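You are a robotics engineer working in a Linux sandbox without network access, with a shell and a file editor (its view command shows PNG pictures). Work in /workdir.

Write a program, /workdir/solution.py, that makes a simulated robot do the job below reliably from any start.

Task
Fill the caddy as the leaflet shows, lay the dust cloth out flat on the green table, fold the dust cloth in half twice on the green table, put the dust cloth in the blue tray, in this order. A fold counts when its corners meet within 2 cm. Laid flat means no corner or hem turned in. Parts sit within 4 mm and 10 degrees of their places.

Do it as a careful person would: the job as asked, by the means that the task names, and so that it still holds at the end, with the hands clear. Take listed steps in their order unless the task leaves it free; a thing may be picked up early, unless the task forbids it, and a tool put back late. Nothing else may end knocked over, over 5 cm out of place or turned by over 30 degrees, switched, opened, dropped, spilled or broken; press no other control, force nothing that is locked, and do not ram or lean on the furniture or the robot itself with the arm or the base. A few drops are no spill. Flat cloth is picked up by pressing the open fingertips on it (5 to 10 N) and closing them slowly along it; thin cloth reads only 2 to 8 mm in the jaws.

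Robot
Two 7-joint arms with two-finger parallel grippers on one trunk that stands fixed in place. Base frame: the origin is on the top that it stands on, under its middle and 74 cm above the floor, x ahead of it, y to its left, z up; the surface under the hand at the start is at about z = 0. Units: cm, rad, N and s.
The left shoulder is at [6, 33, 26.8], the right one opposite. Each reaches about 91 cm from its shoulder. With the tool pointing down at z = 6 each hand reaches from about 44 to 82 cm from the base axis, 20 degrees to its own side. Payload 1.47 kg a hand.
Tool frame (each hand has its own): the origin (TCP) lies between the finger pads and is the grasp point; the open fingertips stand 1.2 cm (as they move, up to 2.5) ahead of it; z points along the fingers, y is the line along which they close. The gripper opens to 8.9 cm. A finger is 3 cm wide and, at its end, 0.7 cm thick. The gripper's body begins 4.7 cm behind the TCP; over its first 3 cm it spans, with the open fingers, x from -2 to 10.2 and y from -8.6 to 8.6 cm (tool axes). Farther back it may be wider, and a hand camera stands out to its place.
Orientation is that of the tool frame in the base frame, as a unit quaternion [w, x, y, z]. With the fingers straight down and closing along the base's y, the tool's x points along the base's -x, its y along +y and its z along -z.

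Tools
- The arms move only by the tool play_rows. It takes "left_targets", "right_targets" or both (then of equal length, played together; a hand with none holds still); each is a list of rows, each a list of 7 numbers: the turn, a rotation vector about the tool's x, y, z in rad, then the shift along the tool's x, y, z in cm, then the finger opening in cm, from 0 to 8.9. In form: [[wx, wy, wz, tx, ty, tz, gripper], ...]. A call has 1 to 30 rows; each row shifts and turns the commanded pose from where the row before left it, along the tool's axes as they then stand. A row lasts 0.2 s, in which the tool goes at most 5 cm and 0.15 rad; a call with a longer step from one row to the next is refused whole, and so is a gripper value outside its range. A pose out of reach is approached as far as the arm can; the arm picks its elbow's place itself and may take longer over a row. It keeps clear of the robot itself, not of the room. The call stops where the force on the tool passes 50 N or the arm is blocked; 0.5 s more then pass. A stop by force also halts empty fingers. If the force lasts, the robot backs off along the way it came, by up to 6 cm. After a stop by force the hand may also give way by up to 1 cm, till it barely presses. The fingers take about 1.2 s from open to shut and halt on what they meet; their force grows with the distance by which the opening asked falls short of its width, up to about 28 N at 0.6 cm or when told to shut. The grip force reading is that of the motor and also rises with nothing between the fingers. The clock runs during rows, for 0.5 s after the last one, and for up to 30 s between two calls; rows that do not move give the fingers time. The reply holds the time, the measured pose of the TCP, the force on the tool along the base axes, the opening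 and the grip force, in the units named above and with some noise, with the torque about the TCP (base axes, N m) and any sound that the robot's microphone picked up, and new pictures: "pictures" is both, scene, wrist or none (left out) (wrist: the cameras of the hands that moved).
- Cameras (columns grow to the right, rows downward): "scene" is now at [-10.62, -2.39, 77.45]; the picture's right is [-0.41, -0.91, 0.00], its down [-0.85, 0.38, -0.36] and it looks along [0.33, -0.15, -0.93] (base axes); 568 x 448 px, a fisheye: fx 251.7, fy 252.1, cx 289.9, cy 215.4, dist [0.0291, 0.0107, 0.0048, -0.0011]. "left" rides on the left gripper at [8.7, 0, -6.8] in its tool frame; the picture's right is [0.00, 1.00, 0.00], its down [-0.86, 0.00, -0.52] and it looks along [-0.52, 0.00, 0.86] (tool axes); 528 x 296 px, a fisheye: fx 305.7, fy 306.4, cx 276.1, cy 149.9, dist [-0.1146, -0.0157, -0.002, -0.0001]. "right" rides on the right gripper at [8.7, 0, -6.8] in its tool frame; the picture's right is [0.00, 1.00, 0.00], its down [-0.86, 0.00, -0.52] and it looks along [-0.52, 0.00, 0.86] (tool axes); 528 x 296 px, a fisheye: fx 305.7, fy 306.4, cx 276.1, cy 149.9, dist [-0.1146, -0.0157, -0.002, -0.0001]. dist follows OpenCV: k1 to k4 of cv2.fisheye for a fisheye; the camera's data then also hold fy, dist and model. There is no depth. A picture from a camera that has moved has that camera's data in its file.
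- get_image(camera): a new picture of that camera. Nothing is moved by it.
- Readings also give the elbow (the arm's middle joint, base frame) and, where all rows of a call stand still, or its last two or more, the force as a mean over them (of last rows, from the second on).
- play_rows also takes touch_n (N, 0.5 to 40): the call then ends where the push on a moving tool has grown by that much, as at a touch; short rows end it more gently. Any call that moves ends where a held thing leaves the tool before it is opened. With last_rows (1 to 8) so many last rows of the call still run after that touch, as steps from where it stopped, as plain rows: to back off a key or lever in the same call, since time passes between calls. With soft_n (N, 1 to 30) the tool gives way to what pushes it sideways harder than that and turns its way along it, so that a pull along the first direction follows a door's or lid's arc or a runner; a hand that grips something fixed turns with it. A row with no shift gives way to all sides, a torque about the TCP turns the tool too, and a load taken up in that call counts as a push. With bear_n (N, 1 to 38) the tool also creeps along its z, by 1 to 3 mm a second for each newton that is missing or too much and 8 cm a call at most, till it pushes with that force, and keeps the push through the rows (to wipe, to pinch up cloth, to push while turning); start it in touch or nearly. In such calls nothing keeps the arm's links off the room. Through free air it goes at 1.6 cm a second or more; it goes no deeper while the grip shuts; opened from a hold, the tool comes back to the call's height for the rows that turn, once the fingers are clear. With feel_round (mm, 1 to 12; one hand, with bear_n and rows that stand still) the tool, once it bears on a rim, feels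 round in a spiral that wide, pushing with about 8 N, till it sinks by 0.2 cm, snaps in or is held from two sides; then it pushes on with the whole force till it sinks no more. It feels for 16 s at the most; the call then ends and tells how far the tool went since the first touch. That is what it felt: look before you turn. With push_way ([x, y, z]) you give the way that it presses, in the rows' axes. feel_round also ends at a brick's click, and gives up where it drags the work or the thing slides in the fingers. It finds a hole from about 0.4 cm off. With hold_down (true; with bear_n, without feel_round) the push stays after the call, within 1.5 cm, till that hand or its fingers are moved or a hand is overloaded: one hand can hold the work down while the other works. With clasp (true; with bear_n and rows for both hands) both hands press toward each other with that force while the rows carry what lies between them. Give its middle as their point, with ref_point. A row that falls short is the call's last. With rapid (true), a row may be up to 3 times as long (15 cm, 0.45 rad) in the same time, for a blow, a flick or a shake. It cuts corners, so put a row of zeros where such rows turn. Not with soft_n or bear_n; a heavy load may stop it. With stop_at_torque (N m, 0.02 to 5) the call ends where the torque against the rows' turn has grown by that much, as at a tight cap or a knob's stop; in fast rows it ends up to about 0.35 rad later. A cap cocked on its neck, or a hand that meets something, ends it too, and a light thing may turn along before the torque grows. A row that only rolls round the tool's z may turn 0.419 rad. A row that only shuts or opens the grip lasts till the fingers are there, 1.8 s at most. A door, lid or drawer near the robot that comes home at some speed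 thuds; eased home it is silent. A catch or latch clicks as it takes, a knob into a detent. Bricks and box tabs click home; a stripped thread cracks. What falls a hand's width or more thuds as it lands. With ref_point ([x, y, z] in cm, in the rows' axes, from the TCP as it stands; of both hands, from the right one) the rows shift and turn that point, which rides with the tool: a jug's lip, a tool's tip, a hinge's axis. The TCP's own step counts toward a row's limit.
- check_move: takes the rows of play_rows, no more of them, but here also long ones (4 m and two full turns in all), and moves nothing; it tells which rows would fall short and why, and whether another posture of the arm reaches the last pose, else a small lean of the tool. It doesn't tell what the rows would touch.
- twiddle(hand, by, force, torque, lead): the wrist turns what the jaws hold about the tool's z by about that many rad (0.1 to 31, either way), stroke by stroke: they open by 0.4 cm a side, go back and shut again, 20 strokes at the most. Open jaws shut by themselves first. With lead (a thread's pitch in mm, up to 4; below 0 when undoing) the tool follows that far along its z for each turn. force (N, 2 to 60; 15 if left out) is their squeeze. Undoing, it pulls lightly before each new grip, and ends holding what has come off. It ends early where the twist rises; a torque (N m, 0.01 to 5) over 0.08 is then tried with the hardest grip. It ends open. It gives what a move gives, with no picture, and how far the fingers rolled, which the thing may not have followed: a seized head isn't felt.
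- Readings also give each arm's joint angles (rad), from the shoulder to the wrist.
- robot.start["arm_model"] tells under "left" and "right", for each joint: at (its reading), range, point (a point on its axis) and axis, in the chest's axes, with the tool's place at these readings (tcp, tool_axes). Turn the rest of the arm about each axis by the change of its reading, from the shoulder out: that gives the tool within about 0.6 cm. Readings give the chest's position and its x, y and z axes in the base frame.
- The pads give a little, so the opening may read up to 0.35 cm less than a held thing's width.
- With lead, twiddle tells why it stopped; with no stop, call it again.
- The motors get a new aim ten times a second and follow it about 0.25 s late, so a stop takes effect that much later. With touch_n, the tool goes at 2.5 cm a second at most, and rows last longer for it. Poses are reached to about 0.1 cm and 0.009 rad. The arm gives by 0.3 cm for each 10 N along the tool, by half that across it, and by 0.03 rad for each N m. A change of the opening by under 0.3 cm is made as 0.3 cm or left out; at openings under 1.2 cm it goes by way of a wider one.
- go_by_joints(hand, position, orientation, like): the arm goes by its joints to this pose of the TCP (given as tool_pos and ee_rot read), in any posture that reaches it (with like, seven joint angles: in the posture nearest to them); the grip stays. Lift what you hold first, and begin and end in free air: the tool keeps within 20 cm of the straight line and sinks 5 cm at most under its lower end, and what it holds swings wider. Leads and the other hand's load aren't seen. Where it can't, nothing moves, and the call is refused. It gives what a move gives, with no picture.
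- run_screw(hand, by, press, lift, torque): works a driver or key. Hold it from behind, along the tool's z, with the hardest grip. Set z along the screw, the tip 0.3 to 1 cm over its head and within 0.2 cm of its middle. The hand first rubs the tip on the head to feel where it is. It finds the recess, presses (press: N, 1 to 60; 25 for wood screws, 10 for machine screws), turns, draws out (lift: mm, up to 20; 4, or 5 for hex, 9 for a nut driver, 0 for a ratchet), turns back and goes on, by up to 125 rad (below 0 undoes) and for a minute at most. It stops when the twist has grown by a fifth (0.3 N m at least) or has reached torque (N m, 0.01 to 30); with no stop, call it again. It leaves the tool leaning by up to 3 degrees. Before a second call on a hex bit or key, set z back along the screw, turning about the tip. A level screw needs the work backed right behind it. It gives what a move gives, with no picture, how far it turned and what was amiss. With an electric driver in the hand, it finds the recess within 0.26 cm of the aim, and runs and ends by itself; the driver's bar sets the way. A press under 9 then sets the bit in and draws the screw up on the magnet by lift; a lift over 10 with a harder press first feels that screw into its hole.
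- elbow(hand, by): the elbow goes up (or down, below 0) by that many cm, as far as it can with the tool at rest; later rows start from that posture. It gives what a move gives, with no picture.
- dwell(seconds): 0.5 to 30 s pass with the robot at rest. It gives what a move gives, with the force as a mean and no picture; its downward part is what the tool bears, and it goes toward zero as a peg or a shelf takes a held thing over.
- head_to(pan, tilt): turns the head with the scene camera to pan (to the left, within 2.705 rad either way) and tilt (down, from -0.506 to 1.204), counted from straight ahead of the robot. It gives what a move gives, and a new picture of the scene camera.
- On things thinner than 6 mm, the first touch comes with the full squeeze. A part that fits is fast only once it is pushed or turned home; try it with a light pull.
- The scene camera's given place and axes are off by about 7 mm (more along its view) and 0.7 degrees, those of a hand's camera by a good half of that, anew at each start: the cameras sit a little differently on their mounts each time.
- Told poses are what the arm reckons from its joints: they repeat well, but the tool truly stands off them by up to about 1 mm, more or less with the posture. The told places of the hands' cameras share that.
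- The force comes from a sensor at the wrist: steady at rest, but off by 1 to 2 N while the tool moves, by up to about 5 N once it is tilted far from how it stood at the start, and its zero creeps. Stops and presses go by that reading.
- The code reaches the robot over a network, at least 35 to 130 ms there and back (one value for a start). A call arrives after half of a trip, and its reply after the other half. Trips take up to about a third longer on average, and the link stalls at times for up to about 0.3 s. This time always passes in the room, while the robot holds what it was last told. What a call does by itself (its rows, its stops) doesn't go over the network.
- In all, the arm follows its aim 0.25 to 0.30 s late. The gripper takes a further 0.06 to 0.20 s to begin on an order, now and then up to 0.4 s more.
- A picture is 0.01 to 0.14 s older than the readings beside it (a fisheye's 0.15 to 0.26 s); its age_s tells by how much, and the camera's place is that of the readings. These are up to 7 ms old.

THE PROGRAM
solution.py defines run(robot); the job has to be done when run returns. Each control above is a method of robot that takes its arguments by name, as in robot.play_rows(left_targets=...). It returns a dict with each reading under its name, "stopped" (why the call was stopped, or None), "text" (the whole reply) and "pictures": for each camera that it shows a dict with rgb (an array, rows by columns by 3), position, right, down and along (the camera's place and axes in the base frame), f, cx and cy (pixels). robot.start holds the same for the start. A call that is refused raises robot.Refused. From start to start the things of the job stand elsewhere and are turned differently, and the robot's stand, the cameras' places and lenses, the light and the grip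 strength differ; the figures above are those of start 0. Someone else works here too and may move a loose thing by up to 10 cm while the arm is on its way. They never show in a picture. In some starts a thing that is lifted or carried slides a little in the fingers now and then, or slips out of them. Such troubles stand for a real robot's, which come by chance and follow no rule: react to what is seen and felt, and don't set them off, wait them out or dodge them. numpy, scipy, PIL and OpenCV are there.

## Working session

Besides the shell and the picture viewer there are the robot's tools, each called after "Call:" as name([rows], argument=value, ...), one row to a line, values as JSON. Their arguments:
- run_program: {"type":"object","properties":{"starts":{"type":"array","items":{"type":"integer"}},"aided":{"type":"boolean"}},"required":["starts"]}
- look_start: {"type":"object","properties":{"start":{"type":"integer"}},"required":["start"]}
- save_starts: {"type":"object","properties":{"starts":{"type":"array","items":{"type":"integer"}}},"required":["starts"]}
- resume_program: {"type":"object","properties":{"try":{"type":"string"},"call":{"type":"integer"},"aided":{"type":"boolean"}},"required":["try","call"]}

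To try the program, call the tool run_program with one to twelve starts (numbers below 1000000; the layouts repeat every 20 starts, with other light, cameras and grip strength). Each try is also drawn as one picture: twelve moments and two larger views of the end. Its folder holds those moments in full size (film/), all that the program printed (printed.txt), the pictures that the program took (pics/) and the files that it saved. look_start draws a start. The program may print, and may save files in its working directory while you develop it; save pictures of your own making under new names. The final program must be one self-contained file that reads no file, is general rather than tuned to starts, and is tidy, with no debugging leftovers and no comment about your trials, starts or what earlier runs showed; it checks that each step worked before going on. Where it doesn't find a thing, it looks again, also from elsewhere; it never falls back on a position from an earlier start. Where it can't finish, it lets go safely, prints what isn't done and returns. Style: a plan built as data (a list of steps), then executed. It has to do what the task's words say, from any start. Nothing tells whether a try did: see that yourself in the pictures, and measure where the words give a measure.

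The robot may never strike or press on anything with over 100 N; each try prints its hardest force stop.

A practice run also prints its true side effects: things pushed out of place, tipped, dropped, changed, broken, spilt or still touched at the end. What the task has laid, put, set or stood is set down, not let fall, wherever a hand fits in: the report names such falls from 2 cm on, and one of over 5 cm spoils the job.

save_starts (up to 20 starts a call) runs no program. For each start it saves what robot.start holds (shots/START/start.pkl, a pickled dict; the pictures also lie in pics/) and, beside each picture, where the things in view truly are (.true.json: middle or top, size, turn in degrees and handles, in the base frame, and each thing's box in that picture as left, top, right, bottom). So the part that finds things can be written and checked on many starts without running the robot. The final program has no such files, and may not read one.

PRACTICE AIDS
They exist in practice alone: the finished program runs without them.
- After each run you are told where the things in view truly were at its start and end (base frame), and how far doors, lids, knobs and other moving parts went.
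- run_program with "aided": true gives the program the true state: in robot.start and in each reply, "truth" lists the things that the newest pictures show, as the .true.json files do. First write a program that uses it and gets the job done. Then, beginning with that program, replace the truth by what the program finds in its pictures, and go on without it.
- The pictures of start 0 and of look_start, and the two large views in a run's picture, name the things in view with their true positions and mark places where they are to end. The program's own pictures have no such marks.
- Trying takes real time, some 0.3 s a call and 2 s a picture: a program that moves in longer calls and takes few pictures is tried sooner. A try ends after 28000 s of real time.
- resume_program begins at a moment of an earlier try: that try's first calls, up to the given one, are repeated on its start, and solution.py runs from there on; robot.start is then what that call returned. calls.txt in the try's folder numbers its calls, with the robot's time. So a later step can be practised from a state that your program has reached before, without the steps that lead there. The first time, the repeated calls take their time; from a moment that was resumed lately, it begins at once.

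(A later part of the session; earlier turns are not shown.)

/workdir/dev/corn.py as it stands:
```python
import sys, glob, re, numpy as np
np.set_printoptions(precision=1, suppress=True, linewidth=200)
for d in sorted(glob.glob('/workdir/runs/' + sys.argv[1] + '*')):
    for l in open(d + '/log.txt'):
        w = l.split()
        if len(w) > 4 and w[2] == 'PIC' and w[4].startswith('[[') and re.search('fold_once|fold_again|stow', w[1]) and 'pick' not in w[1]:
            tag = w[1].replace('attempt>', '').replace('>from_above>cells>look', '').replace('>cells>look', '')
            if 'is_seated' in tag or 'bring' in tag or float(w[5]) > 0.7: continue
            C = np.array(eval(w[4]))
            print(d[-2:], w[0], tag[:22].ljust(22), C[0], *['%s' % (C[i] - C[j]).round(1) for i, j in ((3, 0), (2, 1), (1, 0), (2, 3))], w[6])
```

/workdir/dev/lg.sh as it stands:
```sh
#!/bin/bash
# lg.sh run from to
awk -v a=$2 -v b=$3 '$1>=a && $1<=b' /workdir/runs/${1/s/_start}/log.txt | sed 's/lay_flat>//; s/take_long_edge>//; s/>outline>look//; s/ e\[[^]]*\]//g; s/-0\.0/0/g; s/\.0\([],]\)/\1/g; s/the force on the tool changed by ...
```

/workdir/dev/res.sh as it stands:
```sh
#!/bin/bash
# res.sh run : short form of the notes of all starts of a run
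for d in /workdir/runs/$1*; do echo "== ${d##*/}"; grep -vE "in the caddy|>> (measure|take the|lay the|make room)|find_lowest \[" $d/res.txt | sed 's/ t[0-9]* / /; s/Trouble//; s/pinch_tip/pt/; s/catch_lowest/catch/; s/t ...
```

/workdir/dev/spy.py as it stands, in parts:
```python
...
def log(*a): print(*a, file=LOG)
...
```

View /workdir/my/a.png

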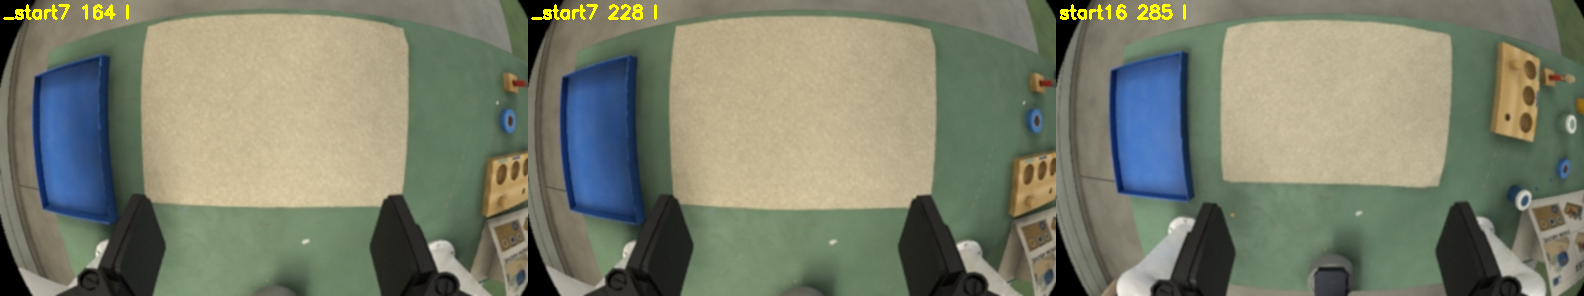

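Call:
run_program(starts=[86,96,81,84,87,90], aided=true)

```text
start 86: the program ran to its end; ended at 889 s after 483 calls; force stops 0; side effects: none; picture: runs/061_start86/film.png
truly, at the start (base frame, cm): touch-up caddy middle [21.1, -56.6, 2.7], turned 92.0 degrees; green paint sample middle [29.3, -76.5, 3.0], turned -38.0 degrees; blue paint sample middle [34.5, -64.3, 3.0], turned -23.0 degrees; yellow paint sample middle [38.5, -74.9, 3.0], turned 95.0 degrees; small tape roll middle [34.3, -44.5, 1.2], turned -70.0 degrees; round sash brush middle [41.0, -58.0, 6.9], turned 90.0 degrees; dust cloth middle [29.9, -31.1, 2.2], its own corners [[35.0, -19.1, 0.1], [25.2, -20.6, 0.1], [21.4, -27.0, 0.1], [31.0, -39.4, 0.1]], 24% lying open; green table top [19.0, -25.0, 0.0], turned 90.0 degrees; blue tray top [26.4, 14.4, 0.4], turned 95.0 degrees; leaflet middle [1.4, -72.0, 13.3], turned 93.0 degrees; blue tray middle [26.4, 14.4, 1.8], turned 95.0 degrees
truly, at the end (base frame, cm): touch-up caddy middle [21.1, -56.6, 2.7], turned 92.0 degrees; green paint sample middle [18.5, -62.9, 3.6], turned -98.0 degrees; blue paint sample middle [18.3, -56.6, 3.6], turned -13.0 degrees; yellow paint sample middle [18.0, -50.4, 3.6], turned 94.0 degrees; small tape roll middle [24.5, -61.9, 3.8], turned 30.0 degrees; round sash brush middle [24.1, -50.4, 6.9], turned 110.0 degrees; dust cloth middle [34.5, -11.7, 2.6], its own corners [[36.7, -4.2, 0.1], [32.7, -14.2, 0.1], [36.4, -13.6, 0.1], [33.0, -15.1, 0.1]], 15% lying open; green table top [19.0, -25.0, 0.0], turned 90.0 degrees; blue tray top [26.5, 14.4, 0.4], turned 94.0 degrees; blue tray middle [26.5, 14.4, 1.8], turned 94.0 degrees; leaflet middle [1.4, -72.0, 13.3],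 turned 93.0 degrees
3 troubles; Not done: lay the cloth flat; fold the cloth in half; fold the cloth in half again; put the cloth in

start 96: the program ran to its end; ended at 593 s after 289 calls; force stops 0; side effects: none; picture: runs/061_start96/film.png
truly, at the start (base frame, cm): touch-up caddy middle [40.8, -41.4, 2.7], turned 172.0 degrees; green paint sample middle [35.4, -60.4, 3.0], turned -166.0 degrees; blue paint sample middle [17.2, -43.3, 3.0], turned -70.0 degrees; yellow paint sample middle [40.8, -71.7, 3.0], turned 167.0 degrees; small tape roll middle [22.9, -62.9, 1.2], turned 73.0 degrees; round sash brush middle [46.0, -53.0, 6.9], turned 90.0 degrees; dust cloth middle [27.6, -17.3, 2.3], its own corners [[34.5, -6.6, 0.2], [23.1, -8.9, 0.1], [20.9, -11.8, 0.1], [25.7, -27.4, 0.2]], 22% lying open; green table top [24.0, -20.0, 0.0], turned 90.0 degrees; blue tray top [25.4, 12.3, 0.4], turned 79.0 degrees; leaflet middle [5.2, -69.0, 13.3], turned 90.0 degrees; blue tray middle [25.4, 12.3, 1.8], turned 79.0 degrees
truly, at the end (base frame, cm): touch-up caddy middle [40.8, -41.4, 2.7], turned 172.0 degrees; green paint sample middle [46.6, -44.9, 3.6], turned -166.0 degrees; blue paint sample middle [40.5, -44.2, 3.6], turned -81.0 degrees; yellow paint sample middle [34.3, -43.2, 3.6], turned -174.0 degrees; small tape roll middle [46.7, -38.8, 3.8], turned 34.0 degrees; round sash brush middle [35.1, -37.2, 6.9], turned 90.0 degrees; dust cloth middle [25.6, 13.4, 0.8], its own corners [[14.3, 7.8, 0.5], [13.6, 8.3, 1.3], [14.0, 7.5, 0.7], [15.1, 7.0, 0.5]], 26% lying open; green table top [24.0, -20.0, 0.0], turned 90.0 degrees; blue tray top [25.1, 12.4, 0.4], turned 80.0 degrees; leaflet middle [5.2, -69.0,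 13.3], turned 90.0 degrees; blue tray middle [25.1, 12.4, 1.8], turned 80.0 degrees
0 troubles; The job is done.

start 81: the program ran to its end; ended at 734 s after 344 calls; force stops 0; side effects: none; picture: runs/061_start81/film.png
truly, at the start (base frame, cm): touch-up caddy middle [33.1, -88.0, 2.7], turned 171.0 degrees; green paint sample middle [25.6, -62.1, 3.0], turned -79.0 degrees; blue paint sample middle [43.2, -71.7, 3.0], turned -43.0 degrees; yellow paint sample middle [39.5, -44.3, 3.0], turned 11.0 degrees; small tape roll middle [29.7, -75.7, 1.2], turned 169.0 degrees; round sash brush middle [46.0, -63.0, 6.9], turned 90.0 degrees; dust cloth middle [31.5, -35.2, 2.2], its own corners [[32.9, -22.0, 1.4], [24.6, -28.2, 0.1], [23.1, -34.3, 0.1], [38.1, -42.5, 1.0]], 23% lying open; green table top [24.0, -30.0, 0.0], turned 90.0 degrees; blue tray top [26.1, 8.9, 0.4], turned 77.0 degrees; leaflet middle [7.5, -67.5, 13.3], turned 85.0 degrees; blue tray middle [26.1, 8.9, 1.8], turned 77.0 degrees
truly, at the end (base frame, cm): touch-up caddy middle [33.1, -87.9, 2.7], turned 171.0 degrees; green paint sample middle [38.6, -91.5, 3.6], turned -68.0 degrees; blue paint sample middle [32.6, -90.7, 3.6], turned -13.0 degrees; yellow paint sample middle [26.5, -89.8, 3.6], turned -38.0 degrees; small tape roll middle [39.0, -85.4, 3.8], turned 150.0 degrees; round sash brush middle [27.4, -83.7, 6.9], turned 90.0 degrees; dust cloth middle [26.0, 10.9, 0.9], its own corners [[14.4, 6.0, 0.5], [14.3, 5.5, 1.0], [14.0, 5.8, 0.7], [14.4, 5.4, 0.6]], 26% lying open; green table top [24.0, -30.0, 0.0], turned 90.0 degrees; blue tray top [26.2, 9.0, 0.4], turned 77.0 degrees; leaflet middle [7.5, -67.5, 13.3], turned 85.0 degrees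; blue tray middle [26.2, 9.0, 1.8], turned 77.0 degrees
0 troubles; The job is done.

start 84: the program ran to its end; ended at 713 s after 327 calls; force stops 0; side effects: none; picture: runs/061_start84/film.png
truly, at the start (base frame, cm): touch-up caddy middle [34.8, -80.1, 2.7], turned 93.0 degrees; green paint sample middle [49.0, -44.6, 3.0], turned 170.0 degrees; blue paint sample middle [53.4, -63.7, 3.0], turned -153.0 degrees; yellow paint sample middle [33.1, -64.0, 3.0], turned 54.0 degrees; small tape roll middle [48.5, -78.6, 1.2], turned 94.0 degrees; round sash brush middle [46.0, -63.0, 6.9], turned 90.0 degrees; dust cloth middle [29.4, -34.5, 2.2], its own corners [[42.1, -25.5, 0.4], [29.1, -21.7, 0.1], [24.6, -26.8, 0.1], [29.5, -45.3, 0.3]], 24% lying open; green table top [24.0, -30.0, 0.0], turned 90.0 degrees; blue tray top [27.1, 10.3, 0.4], turned 77.0 degrees; leaflet middle [13.8, -77.4, 13.3], turned 95.0 degrees; blue tray middle [27.1, 10.3, 1.8], turned 77.0 degrees
truly, at the end (base frame, cm): touch-up caddy middle [34.6, -80.3, 2.7], turned 91.0 degrees; green paint sample middle [32.0, -86.5, 3.6], turned 161.0 degrees; blue paint sample middle [31.8, -80.4, 3.6], turned 158.0 degrees; yellow paint sample middle [31.6, -74.0, 3.6], turned 54.0 degrees; small tape roll middle [37.9, -85.8, 3.8], turned 143.0 degrees; round sash brush middle [37.7, -74.1, 6.9], turned 110.0 degrees; dust cloth middle [27.1, 11.1, 1.0], its own corners [[15.2, 6.4, 0.5], [15.2, 7.3, 1.3], [15.3, 6.6, 0.8], [15.1, 6.3, 0.7]], 26% lying open; green table top [24.0, -30.0, 0.0], turned 90.0 degrees; blue tray top [26.8, 10.2, 0.4], turned 78.0 degrees; leaflet middle [13.8, -77.4, 13.3], turned 95.0 degrees; blue tray middle [26.8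, 10.2, 1.8], turned 78.0 degrees
0 troubles; The job is done.

start 87: the program ran to its end; ended at 1163 s after 601 calls; force stops 0; side effects: none; picture: runs/061_start87/film.png
truly, at the start (base frame, cm): touch-up caddy middle [23.6, -55.1, 2.7], turned -85.0 degrees; green paint sample middle [45.5, -75.7, 3.0], turned -117.0 degrees; blue paint sample middle [49.7, -67.2, 3.0], turned -161.0 degrees; yellow paint sample middle [21.6, -72.1, 3.0], turned -140.0 degrees; small tape roll middle [37.4, -50.9, 1.2], turned -93.0 degrees; round sash brush middle [46.0, -53.0, 6.9], turned 90.0 degrees; dust cloth middle [31.4, -26.9, 1.9], its own corners [[36.5, -14.3, 0.4], [27.3, -16.1, 2.0], [23.9, -26.4, 2.2], [31.9, -34.7, 0.1]], 28% lying open; green table top [24.0, -20.0, 0.0], turned 90.0 degrees; blue tray top [28.4, 8.6, 0.4], turned 87.0 degrees; leaflet middle [5.1, -69.0, 13.3], turned 90.0 degrees; blue tray middle [28.4, 8.6, 1.8], turned 87.0 degrees
truly, at the end (base frame, cm): touch-up caddy middle [23.6, -55.1, 2.7], turned -85.0 degrees; green paint sample middle [25.8, -48.7, 3.6], turned -136.0 degrees; blue paint sample middle [26.3, -54.9, 3.6], turned -170.0 degrees; yellow paint sample middle [26.8, -61.0, 3.6], turned -141.0 degrees; small tape roll middle [19.7, -50.0, 3.8], turned -52.0 degrees; round sash brush middle [20.9, -61.6, 6.9], turned 110.0 degrees; dust cloth middle [27.4, -14.3, 2.3], its own corners [[25.8, -23.9, 0.1], [36.2, -7.6, 1.4], [36.2, -11.6, 2.9], [31.6, -21.7, 0.6]], 15% lying open; green table top [24.0, -20.0, 0.0], turned 90.0 degrees; blue tray top [28.5, 8.6, 0.4], turned 87.0 degrees; leaflet middle [5.1, -69.0, 13.3], turned 90.0 degrees; blue tray middle [28.5, 8.6,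 1.8], turned 87.0 degrees
3 troubles; Not done: lay the cloth flat; fold the cloth in half; fold the cloth in half again; put the cloth in

start 90: the program ran to its end; ended at 718 s after 331 calls; force stops 0; side effects: none; picture: runs/061_start90/film.png
truly, at the start (base frame, cm): touch-up caddy middle [27.3, -48.0, 2.7], turned 96.0 degrees; green paint sample middle [39.0, -49.1, 3.0], turned -105.0 degrees; blue paint sample middle [46.3, -72.8, 3.0], turned -58.0 degrees; yellow paint sample middle [33.4, -64.4, 3.0], turned 87.0 degrees; small tape roll middle [43.7, -61.7, 1.2], turned 149.0 degrees; round sash brush middle [46.0, -53.0, 6.9], turned 90.0 degrees; dust cloth middle [34.5, -18.2, 2.1], its own corners [[37.0, -5.4, 0.9], [27.9, -11.2, 0.1], [26.8, -15.7, 0.3], [40.7, -27.5, 0.1]], 26% lying open; green table top [24.0, -20.0, 0.0], turned 90.0 degrees; blue tray top [26.6, 12.0, 0.4], turned 88.0 degrees; leaflet middle [5.2, -69.0, 13.3], turned 90.0 degrees; blue tray middle [26.6, 12.0, 1.8], turned 88.0 degrees
truly, at the end (base frame, cm): touch-up caddy middle [27.3, -48.0, 2.7], turned 96.0 degrees; green paint sample middle [25.3, -54.6, 3.6], turned -56.0 degrees; blue paint sample middle [24.6, -48.3, 3.6], turned -76.0 degrees; yellow paint sample middle [23.7, -42.2, 3.6], turned 97.0 degrees; small tape roll middle [31.3, -53.1, 3.8], turned 108.0 degrees; round sash brush middle [29.9, -41.5, 6.9], turned 110.0 degrees; dust cloth middle [26.5, 13.1, 1.0], its own corners [[16.6, 5.4, 0.5], [16.1, 6.0, 2.8], [16.8, 5.0, 2.4], [17.1, 4.9, 2.3]], 25% lying open; green table top [24.0, -20.0, 0.0], turned 90.0 degrees; blue tray top [26.5, 12.0, 0.4], turned 89.0 degrees; leaflet middle [5.2, -69.0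, 13.3], turned 90.0 degrees; blue tray middle [26.5, 12.0, 1.8], turned 89.0 degrees
0 troubles; The job is done.
```

```bash
cd /workdir; dev/res.sh 061 | cut -c1-600
```

```text
== 061_start81
n100 find_edges 53.9 41.9 home [26.1  8.9 76.8] | n142 pt R ok w 0.24 | n156 catch L w 0.21 | n173 lowest None | n182 lowest None | n195 catch R w 0.21 | n197 stretch ok 51.9 w [0.21, 0.21] | n205 covered NO | n217 pt R ok w 0.24 | n219 stretch ok 39.7 w [0.21, 0.28] | 
n227 M NO mid [36.1 -9.8] way -2.1 30.3 x 44.2 flaw 1.4 T [30.7, 30.3, 45.0, 43.5, 52.7, 54.8] open 0.97 top 0.8
n236 pt L ok w 0.24 | n242 pt R ok w 0.24 | n244 stretch ok 38.9 w [0.24, 0.24] | 
n261 M ok mid [36.7 -7.7] way 0.2 30.9 x 44.7 flaw 0.6 T [31.1, 31.4, 44.6, 44.8, 54.4, 54.7] open 0.99 top 0.8
n261 >> fold the cloth in half
n264 M ok mid [36.7 -7.7] way 0.2 31.0 x 44.8 flaw 0.6 T [31.1, 31.4, 44.6, 44.8, 54.4, 54.7] open 0.99 top 0.8
n276 M ok mid [36.9 -4.4] way 0.1 31.0 x 22.1 flaw 0.5 T [30.9, 31.5, 0.4, 0.5, 31.2, 31.2] open 0.52 top 1.0
n276 >> fold the cloth in half again
n285 grip_at_edge [0.28, 0.45] | n290 free_end [49.6 -1.5] -3.1 | 
n296 M ok mid [42.2 -1.5] way -2.1 15.4 x 22.0 flaw 0.4 T [0.8, 0.5, 0.7, 0.5, 0.5, 0.4] open 0.27 top 1.8
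n296 >> put the cloth in the tray
n320 grip_at_edge [1.65, 0.53] | 
n328 M ok mid [32.5 28.6] way 1.8 21.6 x 14.6 flaw 0.5 T [0.7, 0.6, 0.6, 0.6, 0.5, 0.4] open 0.26 top 2.6
n328 >> slide the tray back to its place
== 061_start84
n110 find_edges 54.0 41.9 home [27.  10.2 77.3] | n152 pt R ok w 0.32 | n166 catch L w 0.2 | n185 catch R w 0.2 | n187 stretch ok 51.4 w [0.2, 0.2] | n197 covered NO | n202 pt R ok w 0.24 | n204 stretch ok 40.4 w [0.2, 0.24] | 
n211 M NO mid [35.6 -9.4] way 2.4 30.2 x 44.1 flaw 1.3 T [30.5, 30.4, 45.4, 43.5, 53.1, 54.7] open 0.96 top 1.1
n220 pt L ok w 0.24 | n226 pt R ok w 0.32 | n228 stretch ok 37.9 w [0.24, 0.27] | 
n245 M ok mid [37.  -7.5] way 0.6 31.0 x 44.8 flaw 0.6 T [31.2, 31.2, 44.5, 45.1, 54.5, 54.7] open 1.0 top 0.8
n245 >> fold the cloth in half
n248 M ok mid [36.9 -7.6] way 0.8 31.0 x 44.9 flaw 0.7 T [31.2, 31.2, 44.5, 45.1, 54.5, 54.7] open 1.0 top 0.8
n259 M ok mid [37.2 -4.5] way 0.2 31.0 x 22.1 flaw 0.5 T [31.0, 31.3, 0.7, 0.4, 31.6, 30.7] open 0.52 top 1.1
n259 >> fold the cloth in half again
n269 grip_at_edge [0.32, 0.36] | n274 free_end [50.1 -0.7] -0.4 | 
n280 M ok mid [42.6 -0.9] way -0.1 15.1 x 21.9 flaw 0.4 T [0.9, 0.5, 0.5, 0.2, 0.7, 0.7] open 0.26 top 1.8
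n280 >> put the cloth in the tray
n303 grip_at_edge [0.83, 0.44] | 
n311 M ok mid [33.2 27.8] way -1.5 21.6 x 14.3 flaw 0.6 T [1.1, 0.4, 0.7, 0.2, 0.4, 1.1] open 0.25 top 3.4
n311 >> slide the tray back to its place
== 061_start86
n100 find_edges 48.7 46.8 home [26.2 14.3 94.8] | n142 pt R ok w 0.76 | n152 lowest None | n165 catch L w 0.2 | n184 catch R w 0.23 | n186 stretch ok 52.0 w [0.2, 0.23] | n195 covered NO | n201 pt R ok w 0.23 | n203 stretch ok 45.1 w [0.2, 0.23] | n223 catch R w 0.2 | n225 stretch ok 50.3 w [0.2, 0.2] | n233 covered NO | n239 pt R ok w 0.23 | n241 stretch ok 42.9 w [0.2, 0.23] | 
n249 M NO mid [28.6 -9.7] way 2.9 30.3 x 44.7 flaw 1.7 T [29.9, 29.1, 45.6, 43.6, 53.8, 53.1] open 0.97 top 2.6
n274 pt L NO w 5.56 | n296 pt L NO w 5.6 | 
n296 !! ('a far corner of the cloth could not be pinched') @ lay_flat>lay_outward
n331 lowest None | n340 lowest None | n350 lowest None | n359 lowest None | n368 lowest None | n377 lowest None | 
n377 !! ('the hanging corner of the cloth could not be caught') @ lay_flat>take_long_edge>catch
n413 lowest None | n422 lowest None | n431 lowest None | n440 lowest None | n449 lowest None | n458 lowest None | 
n458 !! ('the hanging corner of the cloth could not be caught') @ lay_flat>take_long_edge>catch
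n466 >> slide the tray back to its place
== 061_start87
n100 find_edges 54.0 51.6 home [28.4  8.6 87.5] | n142 pt R ok w 0.36 | n156 catch L w 0.2 | n178 catch R w 0.2 | n180 stretch ok 51.1 w [0.2, 0.2] | n189 covered NO | n194 pt R ok w 0.24 | n196 stretch ok 39.6 w [0.2, 0.24] | 
n204 M NO mid [34.7 -6.5] way 2.7 30.1 x 43.9 flaw 2.5 T [26.5, 30.3, 45.2, 40.2, 48.1, 54.0] open 0.96 top 1.9
n213 pt L ok w 0.24 | n219 pt R ok w 0.36 | n221 stretch ok 37.7 w [0.24, 0.28] | 
n237 M ok mid [36.8 -5.1] way 0.6 31.0 x 44.5 flaw 0.7 T [31.0, 31.1, 44.2, 44.2, 54.0, 54.1] open 1.0 top 1.0
n237 >> fold the cloth in half
n240 M ok mid [36.8 -5.1] way 0.7 31.1 x 44.6 flaw 0.8 T [31.0, 31.1, 44.2, 44.2, 54.0, 54.1] open 1.0 top 1.0
n251 M ok mid [37.1 -4.6] way -0.1 30.9 x 22.1 flaw 0.7 T [30.6, 31.3, 0.5, 0.4, 31.0, 30.9] open 0.52 top 1.0
n251 >> fold the cloth in half again
n261 grip_at_edge [1.59, 0.28] | n266 free_end [49.6  0.9] -0.4 | 
n272 M ok mid [42.2  1. ] way 0.5 15.4 x 22.0 flaw 0.4 T [0.9, 0.5, 0.4, 0.7, 0.8, 0.7] open 0.26 top 1.8
n272 >> put the cloth in the tray
n298 grip_at_edge [1.52, 0.48] | 
n299 !! ('stopped in row 12 (left hand): the held thing L the tool; the commanded pose is now the measured one') @ stow>go
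n348 lowest None | n357 lowest None | n366 lowest None | n384 lowest None | n393 lowest None | 
n393 !! ('the hanging corner of the cloth could not be caught') @ lay_flat>take_long_edge>catch
n430 lowest None | n439 lowest None | n449 lowest None | n467 lowest None | n480 catch L w 0.32 | n510 catch R w 0.28 | n512 stretch ok 36.6 w [0.32, 0.28] | n541 catch L w 0.32 | n543 stretch ok 37.3 w [0.32, 0.28] | n572 catch R w 0.28 | n574 stretch ok 36.6 w [0.32, 0.28] | 
n575 !! ('the hands did not get to the ends of a long edge') @ lay_flat>take_long_edge
n584 >> slide the tray back to its place
== 061_start90
n102 find_edges 54.1 51.8 home [26.6 11.9 88.7] | n143 pt R ok w 0.55 | n157 catch L w 0.2 | n177 catch R w 0.16 | n179 stretch ok 51.8 w [0.2, 0.16] | n189 covered NO | n194 pt R ok w 0.2 | n196 stretch ok 41.2 w [0.2, 0.16] | 
n204 M NO mid [35.6 -1.7] way 5.9 30.2 x 44.1 flaw 1.3 T [30.7, 29.8, 45.7, 43.0, 52.8, 54.5] open 0.97 top 1.5
n213 pt L ok w 0.23 | n219 pt R ok w 0.23 | n221 stretch ok 39.1 w [0.23, 0.23] | 
n237 M ok mid [34.9  0.3] way 1.7 31.0 x 44.9 flaw 0.5 T [31.2, 30.9, 44.8, 44.5, 54.5, 54.3] open 1.0 top 1.7
n237 >> fold the cloth in half
n240 M ok mid [35.   0.3] way 1.6 31.1 x 45.1 flaw 0.5 T [31.2, 30.9, 44.8, 44.5, 54.5, 54.3] open 1.0 top 1.7
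n252 M ok mid [37.1 -4.7] way 0.7 31.2 x 22.2 flaw 0.5 T [31.2, 31.4, 0.5, 0.4, 31.5, 31.1] open 0.52 top 0.9
n252 >> fold the cloth in half again
n262 grip_at_edge [0.27, 0.31] | n267 free_end [50.8 -1. ] -1.7 | 
n273 M ok mid [43.1 -1.1] way -0.1 15.3 x 22.2 flaw 0.5 T [0.6, 0.3, 0.4, 0.2, 0.4, 0.5] open 0.27 top 1.7
n273 >> put the cloth in the tray
n306 grip_at_edge [1.56, 1.72] | 
n314 M ok mid [32.8 27.8] way 5.7 22.0 x 14.5 flaw 0.5 T [2.6, 0.4, 1.3, 1.9, 2.0, 1.6] open 0.25 top 4.0
n314 >> slide the tray back to its place
== 061_start96
n103 find_edges 54.0 51.8 home [25.4 12.3 79.8] | n145 pt R ok w 0.33 | n159 catch L w 0.18 | n179 catch R w 0.18 | n181 stretch ok 52.0 w [0.18, 0.18] | n189 covered NO | n194 pt R ok w 0.22 | n196 stretch ok 42.9 w [0.18, 0.15] | 
n204 M ok mid [35.4  0.2] way 6.1 30.3 x 44.0 flaw 0.9 T [30.5, 29.6, 45.8, 43.9, 53.5, 54.4] open 0.97 top 1.7
n204 >> fold the cloth in half
n207 M ok mid [35.4  0.2] way 6.1 30.4 x 44.0 flaw 0.9 T [30.5, 29.6, 45.8, 43.9, 53.5, 54.4] open 0.97 top 1.7
n219 M ok mid [37.2 -4.7] way 0.1 30.7 x 22.0 flaw 0.3 T [31.0, 31.2, 0.4, 0.5, 30.8, 31.4] open 0.5 top 1.0
n219 >> fold the cloth in half again
n228 grip_at_edge [0.33, 0.37] | n233 free_end [50.3 -0.9] -0.8 | 
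n238 M ok mid [42.9 -0.9] way 0.6 15.3 x 21.9 flaw 0.4 T [0.7, 0.7, 0.4, 0.9, 0.5, 1.0] open 0.26 top 1.6
n238 >> put the cloth in the tray
n265 grip_at_edge [1.29, 0.52] | 
n273 M ok mid [33.3 28.2] way 2.0 21.6 x 14.4 flaw 0.3 T [1.2, 1.3, 1.0, 1.1, 0.5, 2.2] open 0.27 top 2.2
n273 >> slide the tray back to its place
```

```bash
cd /workdir; dev/lg.sh 061s87 294 312 260; echo; dev/lg.sh 061s90 303 314 260; echo; dev/lg.sh 061s96 262 273 260; python3 dev/corn.py 061 | grep -v free_end | cut -c1-150
```

```text
294 attempt>stow>slide_to_packet>slide>locate>look PIC left [[56,-10.4,-1],[56.8,-10.5,-0.2],[56.9,-10.6,-0.4],[56.5,-10.9,-0.3]] 0.26 1.8
295 attempt>stow t602 l[48,16,19.9,270.2,-0.5,0] F[0.1,-0.5,-0.4] w3.0 r[48.1,-16.1,20,270,-0.1,-0.2] F[-0.3,-0.4,0.2] w0.0 
296 attempt>stow>grip_at_edge t604 l[54,9,11.5,270.4,-29.8,-0.4] F[0.1,-0.6,0.5] w7.0 r[54,-9,11.5,270.1,-29.7,0.4] F[-0.3,-0.1,0.3] w7.0 
297 attempt>stow>grip_at_edge t610 l[52.9,9.1,1.1,269.5,-39.7,0.3] F[0.3,-0.3,-0.1] w7.0 r[52.8,-9,1.1,270,-40.4,-0.3] F[-0.5,-0.1,-0.4] w7.0 
298 attempt>stow>grip_at_edge t618 l[55.3,9,2.7,270.2,-40.2,0.1] F[0.1,0,0] w1.52 r[55.3,-8.9,3,270.1,-40.1,0.2] F[-1.4,0,5] w0.48 
299 attempt>stow t621 l[46.8,10.2,22.4,263.9,-24.3,2.2] F[0.2,-0.6,0] w0.0 r[44.8,-7.1,22,263.9,-24.2,2.3] F[-0.5,-0.2,-0.5] w0.48  the held thing left the tool; the command
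300 attempt>make_room>set_down>fingers t622 l[46.8,10.2,22.4,263.9,-24.2,2.3] F[0.2,-0.5,-0.2] w0.0 r[44.8,-7.1,22,263.9,-24.2,2.3] F[-0.4,0,-0.5] w0.48 
301 attempt>make_room>set_down>let_go>fingers t624 l[46.8,10.2,22.4,263.9,-24.2,2.3] F[0.2,-0.5,-0.2] w5.6 
302 attempt>make_room>set_down>let_go t624 l[46.8,10.2,22.4,263.9,-24.2,2.3] F[0.2,-0.5,-0.2] w5.6 
303 attempt>make_room>set_down>aside t628 l[30,42,29.9,195.1,0.1,-0.5] F[0.2,-0.5,-0.2] w5.6 
304 attempt>make_room>set_down t633 r[34.1,-12,7,216.8,0.3,-0.1] F[-0.5,-0.3,0.9] w0.48 
305 attempt>make_room>set_down>let_go>fingers t635 r[34.1,-12,7,216.8,0.3,-0.1] F[-0.4,-0.4,0.2] w5.55 
306 attempt>make_room>set_down>let_go t636 r[34,-12,14,216.8,0.2,0.2] F[-0.6,-0.2,-0.1] w5.55 
307 attempt>make_room>set_down>aside t639 r[30,-48,32.2,154.8,-0.1,0.1] F[0,-0.6,0.3] w5.55 
308 attempt>make_room>locate>rise t640 l[30,42,30,194.9,0,-0.1] F[0.2,-0.7,-0.5] w5.6 
309 attempt>make_room>locate>mind_elbows t641 r[30.1,-47.9,32.1,155,0,-0.1] F[-0.3,-0.2,-0.1] w5.55  right hand out of reach, approached as far as the arm can: row 1
310 attempt>make_room>locate t643 l[28.1,26.4,38,179.8,22.1,0] F[0.1,-0.6,-0.4] w5.6 
311 attempt>make_room>locate>look PIC left [[31.7,-12.8,4],[30.9,-13.8,5.3],[31.1,-14.1,5.5],[31,-14.4,5.5]] 0.13 6.9
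312 attempt>make_room>aside>mind_elbows t644 l[28.1,26.5,38,179.9,21.9,-0.1] F[-0.3,-0.7,-0.2] w5.6  left hand out of reach, approached as far as the arm can: row 1

303 attempt>stow t635 l[48.1,16.1,19.9,270.2,-0.2,0.3] F[0.2,-0.5,0.1] w3.0 r[48,-15.9,20.1,270,-0.3,-0.3] F[0,0.4,0.3] w0.0 
304 attempt>stow>grip_at_edge t637 l[54,9,11.4,270.2,-29.9,0] F[0.3,-0.4,0.1] w6.98 r[54,-9,11.4,270.1,-29.7,0.3] F[0.2,0.7,0.6] w6.98 
305 attempt>stow>grip_at_edge t643 l[53,8.9,1.1,270,-39.7,-0.2] F[0.6,-0.4,-0.1] w6.98 r[53,-9,1.2,269.9,-40,-0.1] F[0,0.5,0.1] w7.06 
306 attempt>stow>grip_at_edge t656 l[55.5,8.9,2.7,269.9,-40.5,0.2] F[0.2,-0.6,0.1] w1.56 r[55.4,-8.9,2.7,269.9,-40.1,-0.1] F[-0.2,1.2,0.4] w1.72 
307 attempt>stow t663 l[41.6,29.3,21.2,181.6,-0.4,24.8] F[0.5,-0.1,0] w1.48 r[23.8,28.7,21.5,181.8,-0.7,25.1] F[0.2,0.4,0] w0.47 
308 attempt>stow t669 l[41.8,23.3,4.8,181.5,-0.8,29.9] F[0,0.2,0] w1.48 r[23.9,22.8,4.8,181.4,-0.8,30] F[0,0.6,-0.2] w0.47 
309 attempt>stow t675 l[42.1,17.7,16.4,181.4,0.1,0.5] F[0.3,-0.4,0] w5.03 r[24.2,17.2,16.4,181.5,0,0.2] F[-0.3,0.6,-0.2] w5.03 
310 attempt>stow t677 l[46.1,21.7,20.3,181.4,0.1,0.5] F[-0.1,-0.5,0.3] w5.03 r[24.2,1.2,20.4,181.5,0,0.1] F[0.3,0.9,0.1] w5.03 
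311 attempt>stow>inspect>aside t680 r[30,-48,32,155.2,0.2,0.3] F[-0.2,1.2,0.7] w5.03 
312 attempt>stow>inspect>from_above>mind_elbows t682 r[30.1,-48,32,155.3,0.1,0.1] F[0,0.7,0.3] w5.03  right hand out of reach, approached as far as the arm can: row 1
313 attempt>stow>inspect>from_above t684 l[34.6,26.6,26,180.5,20.8,-0.3] F[0.2,-0.4,0.2] w8.89 
314 attempt>stow>inspect>from_above>cells>look PIC left [[23.3,19.6,0.5],[22.7,20.3,2.9],[23.4,19.3,2.5],[23.7,19.2,2.3]] 0.25 4.0

262 attempt>stow t522 l[48.1,15.9,20,269.8,0.2,0.1] F[0.1,-0.2,0.2] w3.0 r[48,-16,19.9,269.8,-0.3,-0.3] F[-0.4,-0.1,-0.2] w0.0 
263 attempt>stow>grip_at_edge t523 l[53.9,9,11.4,270.2,-30.5,0] F[0.2,-0.5,0.1] w6.99 r[54,-9,11.4,269.9,-29.7,0] F[0.1,0,-0.8] w6.96 
264 attempt>stow>grip_at_edge t530 l[53,9,1.2,269.8,-39.8,0] F[0.3,-0.8,-0.1] w6.99 r[52.9,-8.9,1.2,269.9,-40,0.4] F[0,0,-0.3] w6.96 
265 attempt>stow>grip_at_edge t534 l[55.4,9,2.7,270,-39.8,-0.2] F[0,-1,-0.1] w1.29 r[55.3,-8.9,3,270.2,-40.3,0.2] F[-1.1,-0.5,5.9] w0.52 
266 attempt>stow t540 l[41.7,29.2,21.4,180.9,-0.8,25.2] F[-1.9,-0.3,-0.5] w0.81 r[23.8,28.9,20.6,181.1,0.1,24.8] F[2.4,0,-0.3] w0.44 
267 attempt>stow t546 l[41.8,23.2,4.8,181.2,-0.8,29.9] F[-2.9,-0.2,0.2] w0.78 r[23.9,22.9,5,180.9,-0.9,29.8] F[3.4,0.2,-0.2] w0.44 
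268 attempt>stow t552 l[42,17.7,16.4,180.9,0.6,0.1] F[0.1,-0.3,-0.1] w4.96 r[23.9,17.3,16.3,180.9,0.3,0.1] F[-0.3,0.2,-0.2] w5.03 
269 attempt>stow t554 l[46,21.7,20.4,180.9,0.6,0.1] F[0.2,-0.3,0.1] w4.96 r[23.9,1.4,20.4,180.9,0.3,0.1] F[-0.2,0,0.1] w5.03 
270 attempt>stow>inspect>aside t557 r[30.1,-48,32.1,155,0,0] F[-0.2,0.8,-0.1] w5.03 
271 attempt>stow>inspect>from_above>mind_elbows t559 r[30.2,-48,32.1,155,0,-0.2] F[0.3,-0.1,0.1] w5.03  right hand out of reach, approached as far as the arm can: row 1
272 attempt>stow>inspect>from_above t561 l[34.7,26.7,26,179.9,21.1,-0.1] F[0,0,0.2] w8.88 
273 attempt>stow>inspect>from_above>cells>look PIC left [[23.1,20.2,0.5],[22.2,20.5,1.3],[22.8,19.9,0.7],[24,19.5,0.5]] 0.27 2.2
81 276 fold_once>inspect      [ 21.4 -15.3   0.3] [-0.3 -0.3 -0.2] [ 0.3  0.1 -0.2] [30.9 -0.1  0. ] [31.5  0.3  0. ] 1.0
81 296 fold_again>inspect     [ 49.3 -12.6   0.1] [0.5 0.  0.2] [-0.4 -0.4 -0.4] [0.6 0.  0.6] [-0.3 -0.4  0. ] 1.8
81 306 stow>slide_to_packet>s [ 55.6 -10.7  -1.2] [0.7 0.  0.3] [-0.6 -0.5 -0.5] [1.1 0.1 0.9] [-0.2 -0.4  0.1] 1.8
81 316 stow>slide_to_packet>s [ 55.6 -10.7  -1.2] [0.7 0.  0.3] [-0.6 -0.5 -0.5] [1.1 0.1 0.9] [-0.2 -0.4  0.1] 1.8
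81 328 stow>inspect           [22.  20.9  0.5] [ 0.1 -0.6  0.1] [-0.5  0.2 -0.3] [ 0.1 -0.5  0.5] [-0.5  0.3  0.1] 2.6
84 259 fold_once>inspect      [ 21.1 -15.5   0.3] [ 0.3 -0.2 -0.2] [ 0.6  0.1 -0.4] [31.   0.   0.2] [31.3  0.3  0. ] 1.1
84 280 fold_again>inspect     [ 50.4 -12.    0.1] [-0.1  0.1  0.2] [ 0.2  0.1 -0.4] [-0.3  0.5  0.7] [0.  0.5 0.1] 1.8
84 290 stow>slide_to_packet>s [ 56.1 -11.1  -1.5] [0.5 0.1 0.8] [ 0.   0.2 -0.5] [0.5 0.5 1.6] [0.  0.6 0.3] 1.7
84 299 stow>slide_to_packet>s [ 56.1 -11.1  -1.5] [0.5 0.1 0.8] [ 0.   0.2 -0.5] [0.5 0.5 1.6] [0.  0.6 0.3] 1.7
84 311 stow>inspect           [22.3 20.4  0.5] [-0.1 -0.1  0.2] [ 0.2 -0.5 -0.5] [-0.2  0.8  0.8] [0.1 0.4 0.1] 3.4
87 251 fold_once>inspect      [ 21.6 -15.4   0.3] [-0.3 -0.2 -0.2] [ 0.4  0.2 -0.1] [30.6  0.  -0.1] [31.3  0.4  0. ] 1.0
87 272 fold_again>inspect     [49.8 -9.6  0.1] [ 0.2 -0.5  0.4] [ 0.1 -0.3 -0.2] [0.5 0.1 0.7] [0.4 0.3 0.1] 1.8
87 282 stow>slide_to_packet>s [ 56.  -10.4  -1. ] [ 0.5 -0.5  0.7] [ 0.1 -0.1 -0.2] [ 0.8 -0.1  0.8] [ 0.4  0.3 -0.1] 1.8
87 294 stow>slide_to_packet>s [ 56.  -10.4  -1. ] [ 0.5 -0.5  0.7] [ 0.1 -0.1 -0.2] [ 0.8 -0.1  0.8] [ 0.4  0.3 -0.1] 1.8
90 252 fold_once>inspect      [ 21.3 -15.5   0.3] [ 0.1 -0.3 -0.2] [ 0.3  0.4 -0.1] [31.2 -0.2 -0.1] [31.4  0.5  0. ] 0.9
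90 273 fold_again>inspect     [ 50.7 -12.1   0.1] [0.2 0.1 0.1] [ 0.1  0.2 -0.3] [0.  0.1 0.6] [-0.1  0.2  0.2] 1.7
90 283 stow>slide_to_packet>s [ 56.2 -10.9  -1.2] [0.4 0.  0.4] [ 0.1  0.1 -0.4] [0.3 0.1 0.9] [0.  0.2 0.1] 1.7
90 293 stow>slide_to_packet>s [ 56.2 -10.9  -1.2] [0.4 0.  0.4] [ 0.1  0.1 -0.4] [0.3 0.1 0.9] [0.  0.2 0.1] 1.7
90 302 stow>slide_to_packet>s [ 56.2 -10.9  -1.2] [0.4 0.  0.4] [ 0.1  0.1 -0.4] [0.3 0.1 0.9] [0.  0.2 0.1] 1.7
90 314 stow>inspect           [23.3 19.6  0.5] [ 0.4 -0.4  1.8] [ 0.7 -1.  -0.4] [-0.6  0.7  2.4] [-0.3  0.1  0.2] 4.0
96 219 fold_once>inspect      [ 21.6 -15.6   0.2] [-0.4  0.3 -0.1] [-0.2 -0.1 -0.3] [31.  -0.3  0.2] [31.2 -0.7  0. ] 1.0
96 238 fold_again>inspect     [ 50.3 -12.    0.3] [0.6 0.6 0.1] [ 0.1  0.1 -0.4] [ 0.3 -0.2  0.6] [-0.2 -0.7  0.1] 1.6
96 249 stow>slide_to_packet>s [ 56.3 -11.   -0.5] [ 0.4  0.5 -0.1] [-0.1  0.1 -0.7] [ 0.3 -0.3  0.8] [-0.2 -0.7  0.2] 1.6
96 260 stow>slide_to_packet>s [ 56.3 -11.   -0.5] [ 0.4  0.5 -0.1] [-0.1  0.1 -0.7] [ 0.3 -0.3  0.8] [-0.2 -0.7  0.2] 1.6
96 273 stow>inspect           [23.1 20.2  0.5] [ 0.9 -0.7  0. ] [ 0.6 -0.6 -0.6] [-0.9  0.3  0.8] [-1.2  0.4  0.2] 2.2
```

```bash
cd /workdir; python3 dev/pics.py 1.0 3 061s90:314 061s96:273 061s81:328 061s84:311 061s87:312,348
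```

```text
(no output)
```

View /workdir/my/a.png

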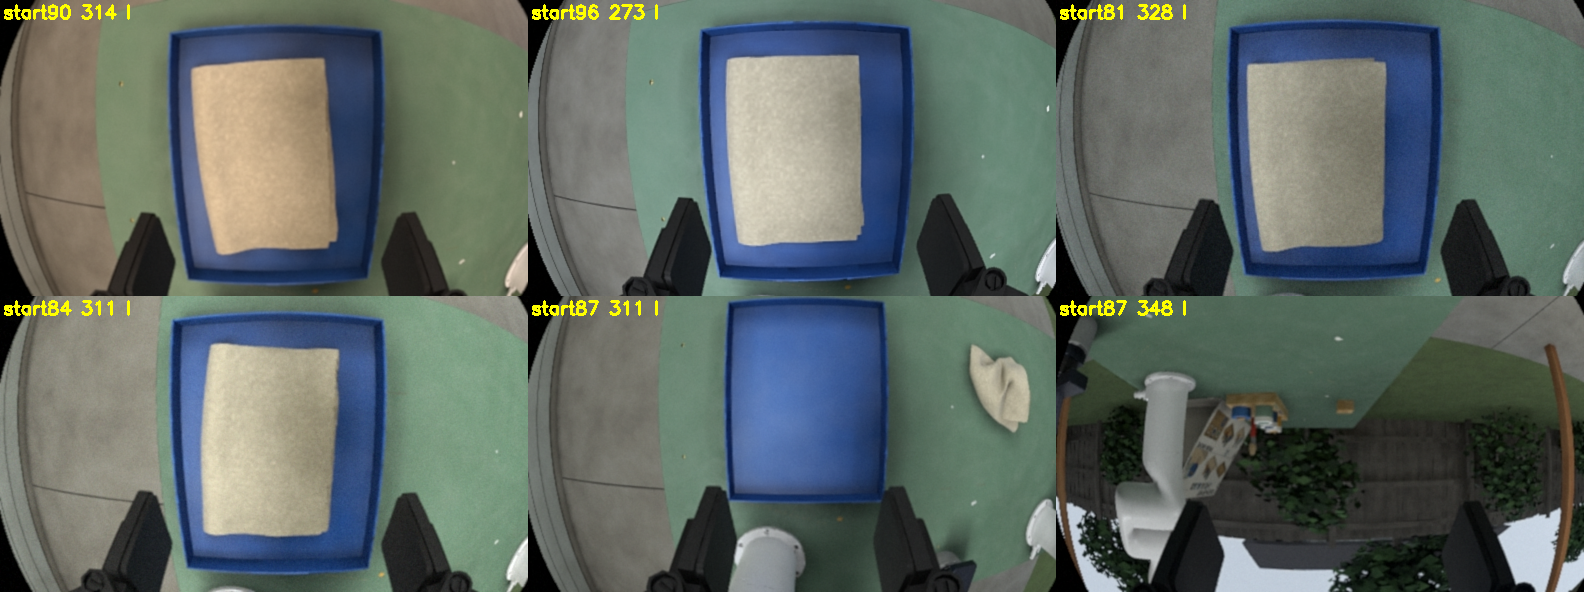

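```bash
cd /workdir; cat > my/f3.py <<'E'
import glob, re, numpy as np, sys
for d in sorted(glob.glob('/workdir/runs/0[56]*')):
    try: L = open(d + '/log.txt').read().split('\n')
    except Exception: continue
    C = None
    for i, l in enumerate(L):
        w = l.split()
        if len(w) > 4 and w[2] == 'PIC' and w[4].startswith('[['): C = np.array(eval(w[4]))
        if len(w) > 4 and 'grip_at_edge' in w[1] and 'mind' not in w[1]:
            m = re.findall(r'([lr])\[([^\]]*)\] F\[([^\]]*)\] w([\d.]+)', l)
            if len(m) == 2 and float(m[0][3]) < 2.4:
                nxt = re.findall(r' w([\d.]+)', L[i + 1] if 'mind' not in L[i+1] else L[i+2])
                print(d[-11:], w[0], w[1].split('>')[-2][:6].ljust(6), *['%s x%s z%s Fz%s w%s |' % (k[0], k[1].split(',')[0], k[1].split(',')[2], k[2].split(',')[2], k[3]) for k in m], nxt, C[:, [0, 2]].tolist() if 'stow' in w[1] and C is not None else '')
E
python3 my/f3.py | sort -s -k3,3 | cut -c1-200
```

```text
/051_start0 254 fold_a l x55.7 z2.4 Fz1.4 w0.26 | r x55.8 z2.5 Fz-0.2 w0.26 | ['0.26', '0.23'] 
053_start21 291 fold_a l x55.7 z2.4 Fz0.2 w0.23 | r x55.6 z2.7 Fz6.4 w0.34 | ['0.23', '0.34'] 
053_start25 273 fold_a l x55.7 z2.7 Fz5.0 w0.32 | r x55.7 z2.7 Fz5.9 w0.32 | ['0.29', '0.29'] 
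053_start28 301 fold_a l x55.6 z2.4 Fz0.4 w0.32 | r x55.7 z2.8 Fz7.3 w0.28 | ['0.28', '0.28'] 
053_start28 741 fold_a l x55.6 z2.4 Fz-0.3 w0.28 | r x55.7 z2.8 Fz6.9 w0.28 | ['0.28', '0.28'] 
053_start36 275 fold_a l x55.7 z2.7 Fz6.5 w0.31 | r x55.7 z2.7 Fz4.5 w0.27 | ['0.27', '0.27'] 
054_start25 12 fold_a l x55.6 z2.4 Fz2.9 w0.32 | r x55.7 z2.6 Fz4.3 w0.35 | ['0.29', '0.29'] 
058_start33 310 fold_a l x55.4 z2.7 Fz7.1 w0.32 | r x55.6 z2.7 Fz5.4 w0.49 | ['0.32', '0.32'] 
058_start33 603 fold_a l x55.6 z2.5 Fz3.9 w0.32 | r x55.5 z2.8 Fz6.1 w0.27 | ['0.27', '0.27'] 
058_start40 358 fold_a l x55.8 z2.3 Fz0.4 w1.6 | r x55.7 z2.8 Fz7.0 w0.36 | ['1.6', '0.27'] 
058_start42 346 fold_a l x55.7 z2.4 Fz1.0 w0.23 | r x55.6 z2.8 Fz7.5 w0.29 | ['0.23', '0.29'] 
058_start49 389 fold_a l x55.6 z2.6 Fz4.5 w0.36 | r x55.7 z2.7 Fz3.8 w0.36 | ['0.29', '0.29'] 
058_start76 285 fold_a l x55.5 z2.6 Fz3.9 w0.37 | r x55.6 z2.6 Fz5.3 w0.28 | ['0.32', '0.28'] 
061_start81 285 fold_a l x55.5 z2.7 Fz6.5 w0.28 | r x55.6 z2.5 Fz2.2 w0.45 | ['0.28', '0.28'] 
061_start84 269 fold_a l x55.6 z2.5 Fz2.1 w0.32 | r x55.7 z2.6 Fz4.3 w0.36 | ['0.27', '0.27'] 
061_start87 261 fold_a l x55.6 z2.4 Fz0.2 w1.59 | r x55.6 z2.7 Fz6.4 w0.28 | ['1.59', '0.28'] 
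061_start90 262 fold_a l x55.7 z2.4 Fz2.4 w0.27 | r x55.7 z2.6 Fz3.5 w0.31 | ['0.27', '0.27'] 
061_start96 228 fold_a l x55.6 z2.6 Fz5.1 w0.33 | r x55.6 z2.8 Fz6.6 w0.37 | ['0.3', '0.3'] 
/051_start0 285 stow   l x54.7 z2.9 Fz1.5 w0.56 | r x54.7 z2.8 Fz-0.5 w0.63 | ['0.56', '0.59'] [[40.9, 0.3], [40.5, 0.3], [41.3, 0.5], [40.7, 0.1]]
053_start25 322 stow   l x54.7 z2.9 Fz0.5 w1.28 | r x54.7 z2.8 Fz0.0 w1.47 | ['0.32', '1.41'] [[41.1, 0.3], [40.9, 0.4], [41.3, 0.6], [40.5, 0.1]]
053_start28 340 stow   l x54.7 z2.8 Fz0.2 w1.36 | r x54.6 z2.9 Fz0.9 w1.48 | ['0.32', '1.4'] [[40.7, 0.3], [40.9, 0.4], [41.4, 0.6], [40.3, 0.1]]
053_start28 779 stow   l x54.8 z2.9 Fz0.1 w0.64 | r x54.6 z2.8 Fz1.1 w1.28 | ['0.64', '0.28'] [[40.7, 0.3], [40.7, 0.4], [41.4, 0.6], [40.7, 0.1]]
054_start25 49 stow   l x55.4 z2.7 Fz1.9 w1.76 | r x55.4 z2.9 Fz4.2 w0.58 | ['1.79', '0.48'] [[56.4, -0.8], [56.1, 0.3], [56.1, 0.1], [56.7, -0.9]]
058_start33 347 stow   l x55.3 z2.8 Fz3.8 w0.84 | r x55.3 z3.0 Fz4.8 w0.68 | ['0.68', '0.51'] [[56.6, -1.2], [55.9, 0.9], [56.7, -0.6], [56.3, -0.2]]
058_start33 648 stow   l x55.2 z3.0 Fz5.3 w0.81 | r x55.3 z2.8 Fz1.9 w0.59 | ['0.73', '0.43'] [[55.8, -1.4], [56.1, 0.3], [56.1, 0.0], [56.8, -0.4]]
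058_start40 392 stow   l x55.4 z2.8 Fz3.1 w0.88 | r x55.4 z2.9 Fz4.7 w0.57 | ['0.76', '0.48'] [[56.3, -1.0], [56.6, 0.5], [56.3, -0.1], [57.3, -0.4]]
058_start42 381 stow   l x55.3 z2.7 Fz0.9 w1.57 | r x55.4 z2.9 Fz4.4 w0.52 | ['0.79', '0.43'] [[55.7, -1.3], [55.7, 0.8], [55.7, 0.2], [56.6, -0.9]]
058_start49 426 stow   l x55.3 z2.7 Fz0.8 w1.63 | r x55.3 z2.7 Fz1.8 w0.72 | ['1.6', '0.44'] [[56.1, -1.0], [55.8, 0.4], [55.8, 0.2], [57.0, -0.6]]
058_start76 322 stow   l x55.3 z2.9 Fz4.9 w0.81 | r x55.3 z2.9 Fz3.6 w0.53 | ['0.71', '0.48'] [[56.1, -1.3], [56.2, 0.6], [56.3, -0.3], [56.3, -1.1]]
061_start81 320 stow   l x55.3 z2.7 Fz1.7 w1.65 | r x55.2 z3.0 Fz6.4 w0.53 | ['0.53', '0.49'] [[55.6, -1.2], [56.7, -0.3], [56.1, -0.8], [56.3, -0.9]]
061_start84 303 stow   l x55.4 z2.8 Fz1.9 w0.83 | r x55.4 z2.9 Fz3.0 w0.44 | ['0.71', '0.44'] [[56.1, -1.5], [56.6, 0.1], [56.6, -0.4], [56.6, -0.7]]
061_start87 298 stow   l x55.3 z2.7 Fz0.0 w1.52 | r x55.3 z3.0 Fz5.0 w0.48 | ['0.0', '0.48'] [[56.0, -1.0], [56.8, -0.2], [56.9, -0.4], [56.5, -0.3]]
061_start90 306 stow   l x55.5 z2.7 Fz0.1 w1.56 | r x55.4 z2.7 Fz0.4 w1.72 | ['1.48', '0.47'] [[56.2, -1.2], [56.5, -0.3], [56.6, -0.7], [56.6, -0.8]]
061_start96 265 stow   l x55.4 z2.7 Fz-0.1 w1.29 | r x55.3 z3.0 Fz5.9 w0.52 | ['0.81', '0.44'] [[56.3, -0.5], [56.6, 0.3], [56.5, -0.4], [56.7, -0.6]]
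```

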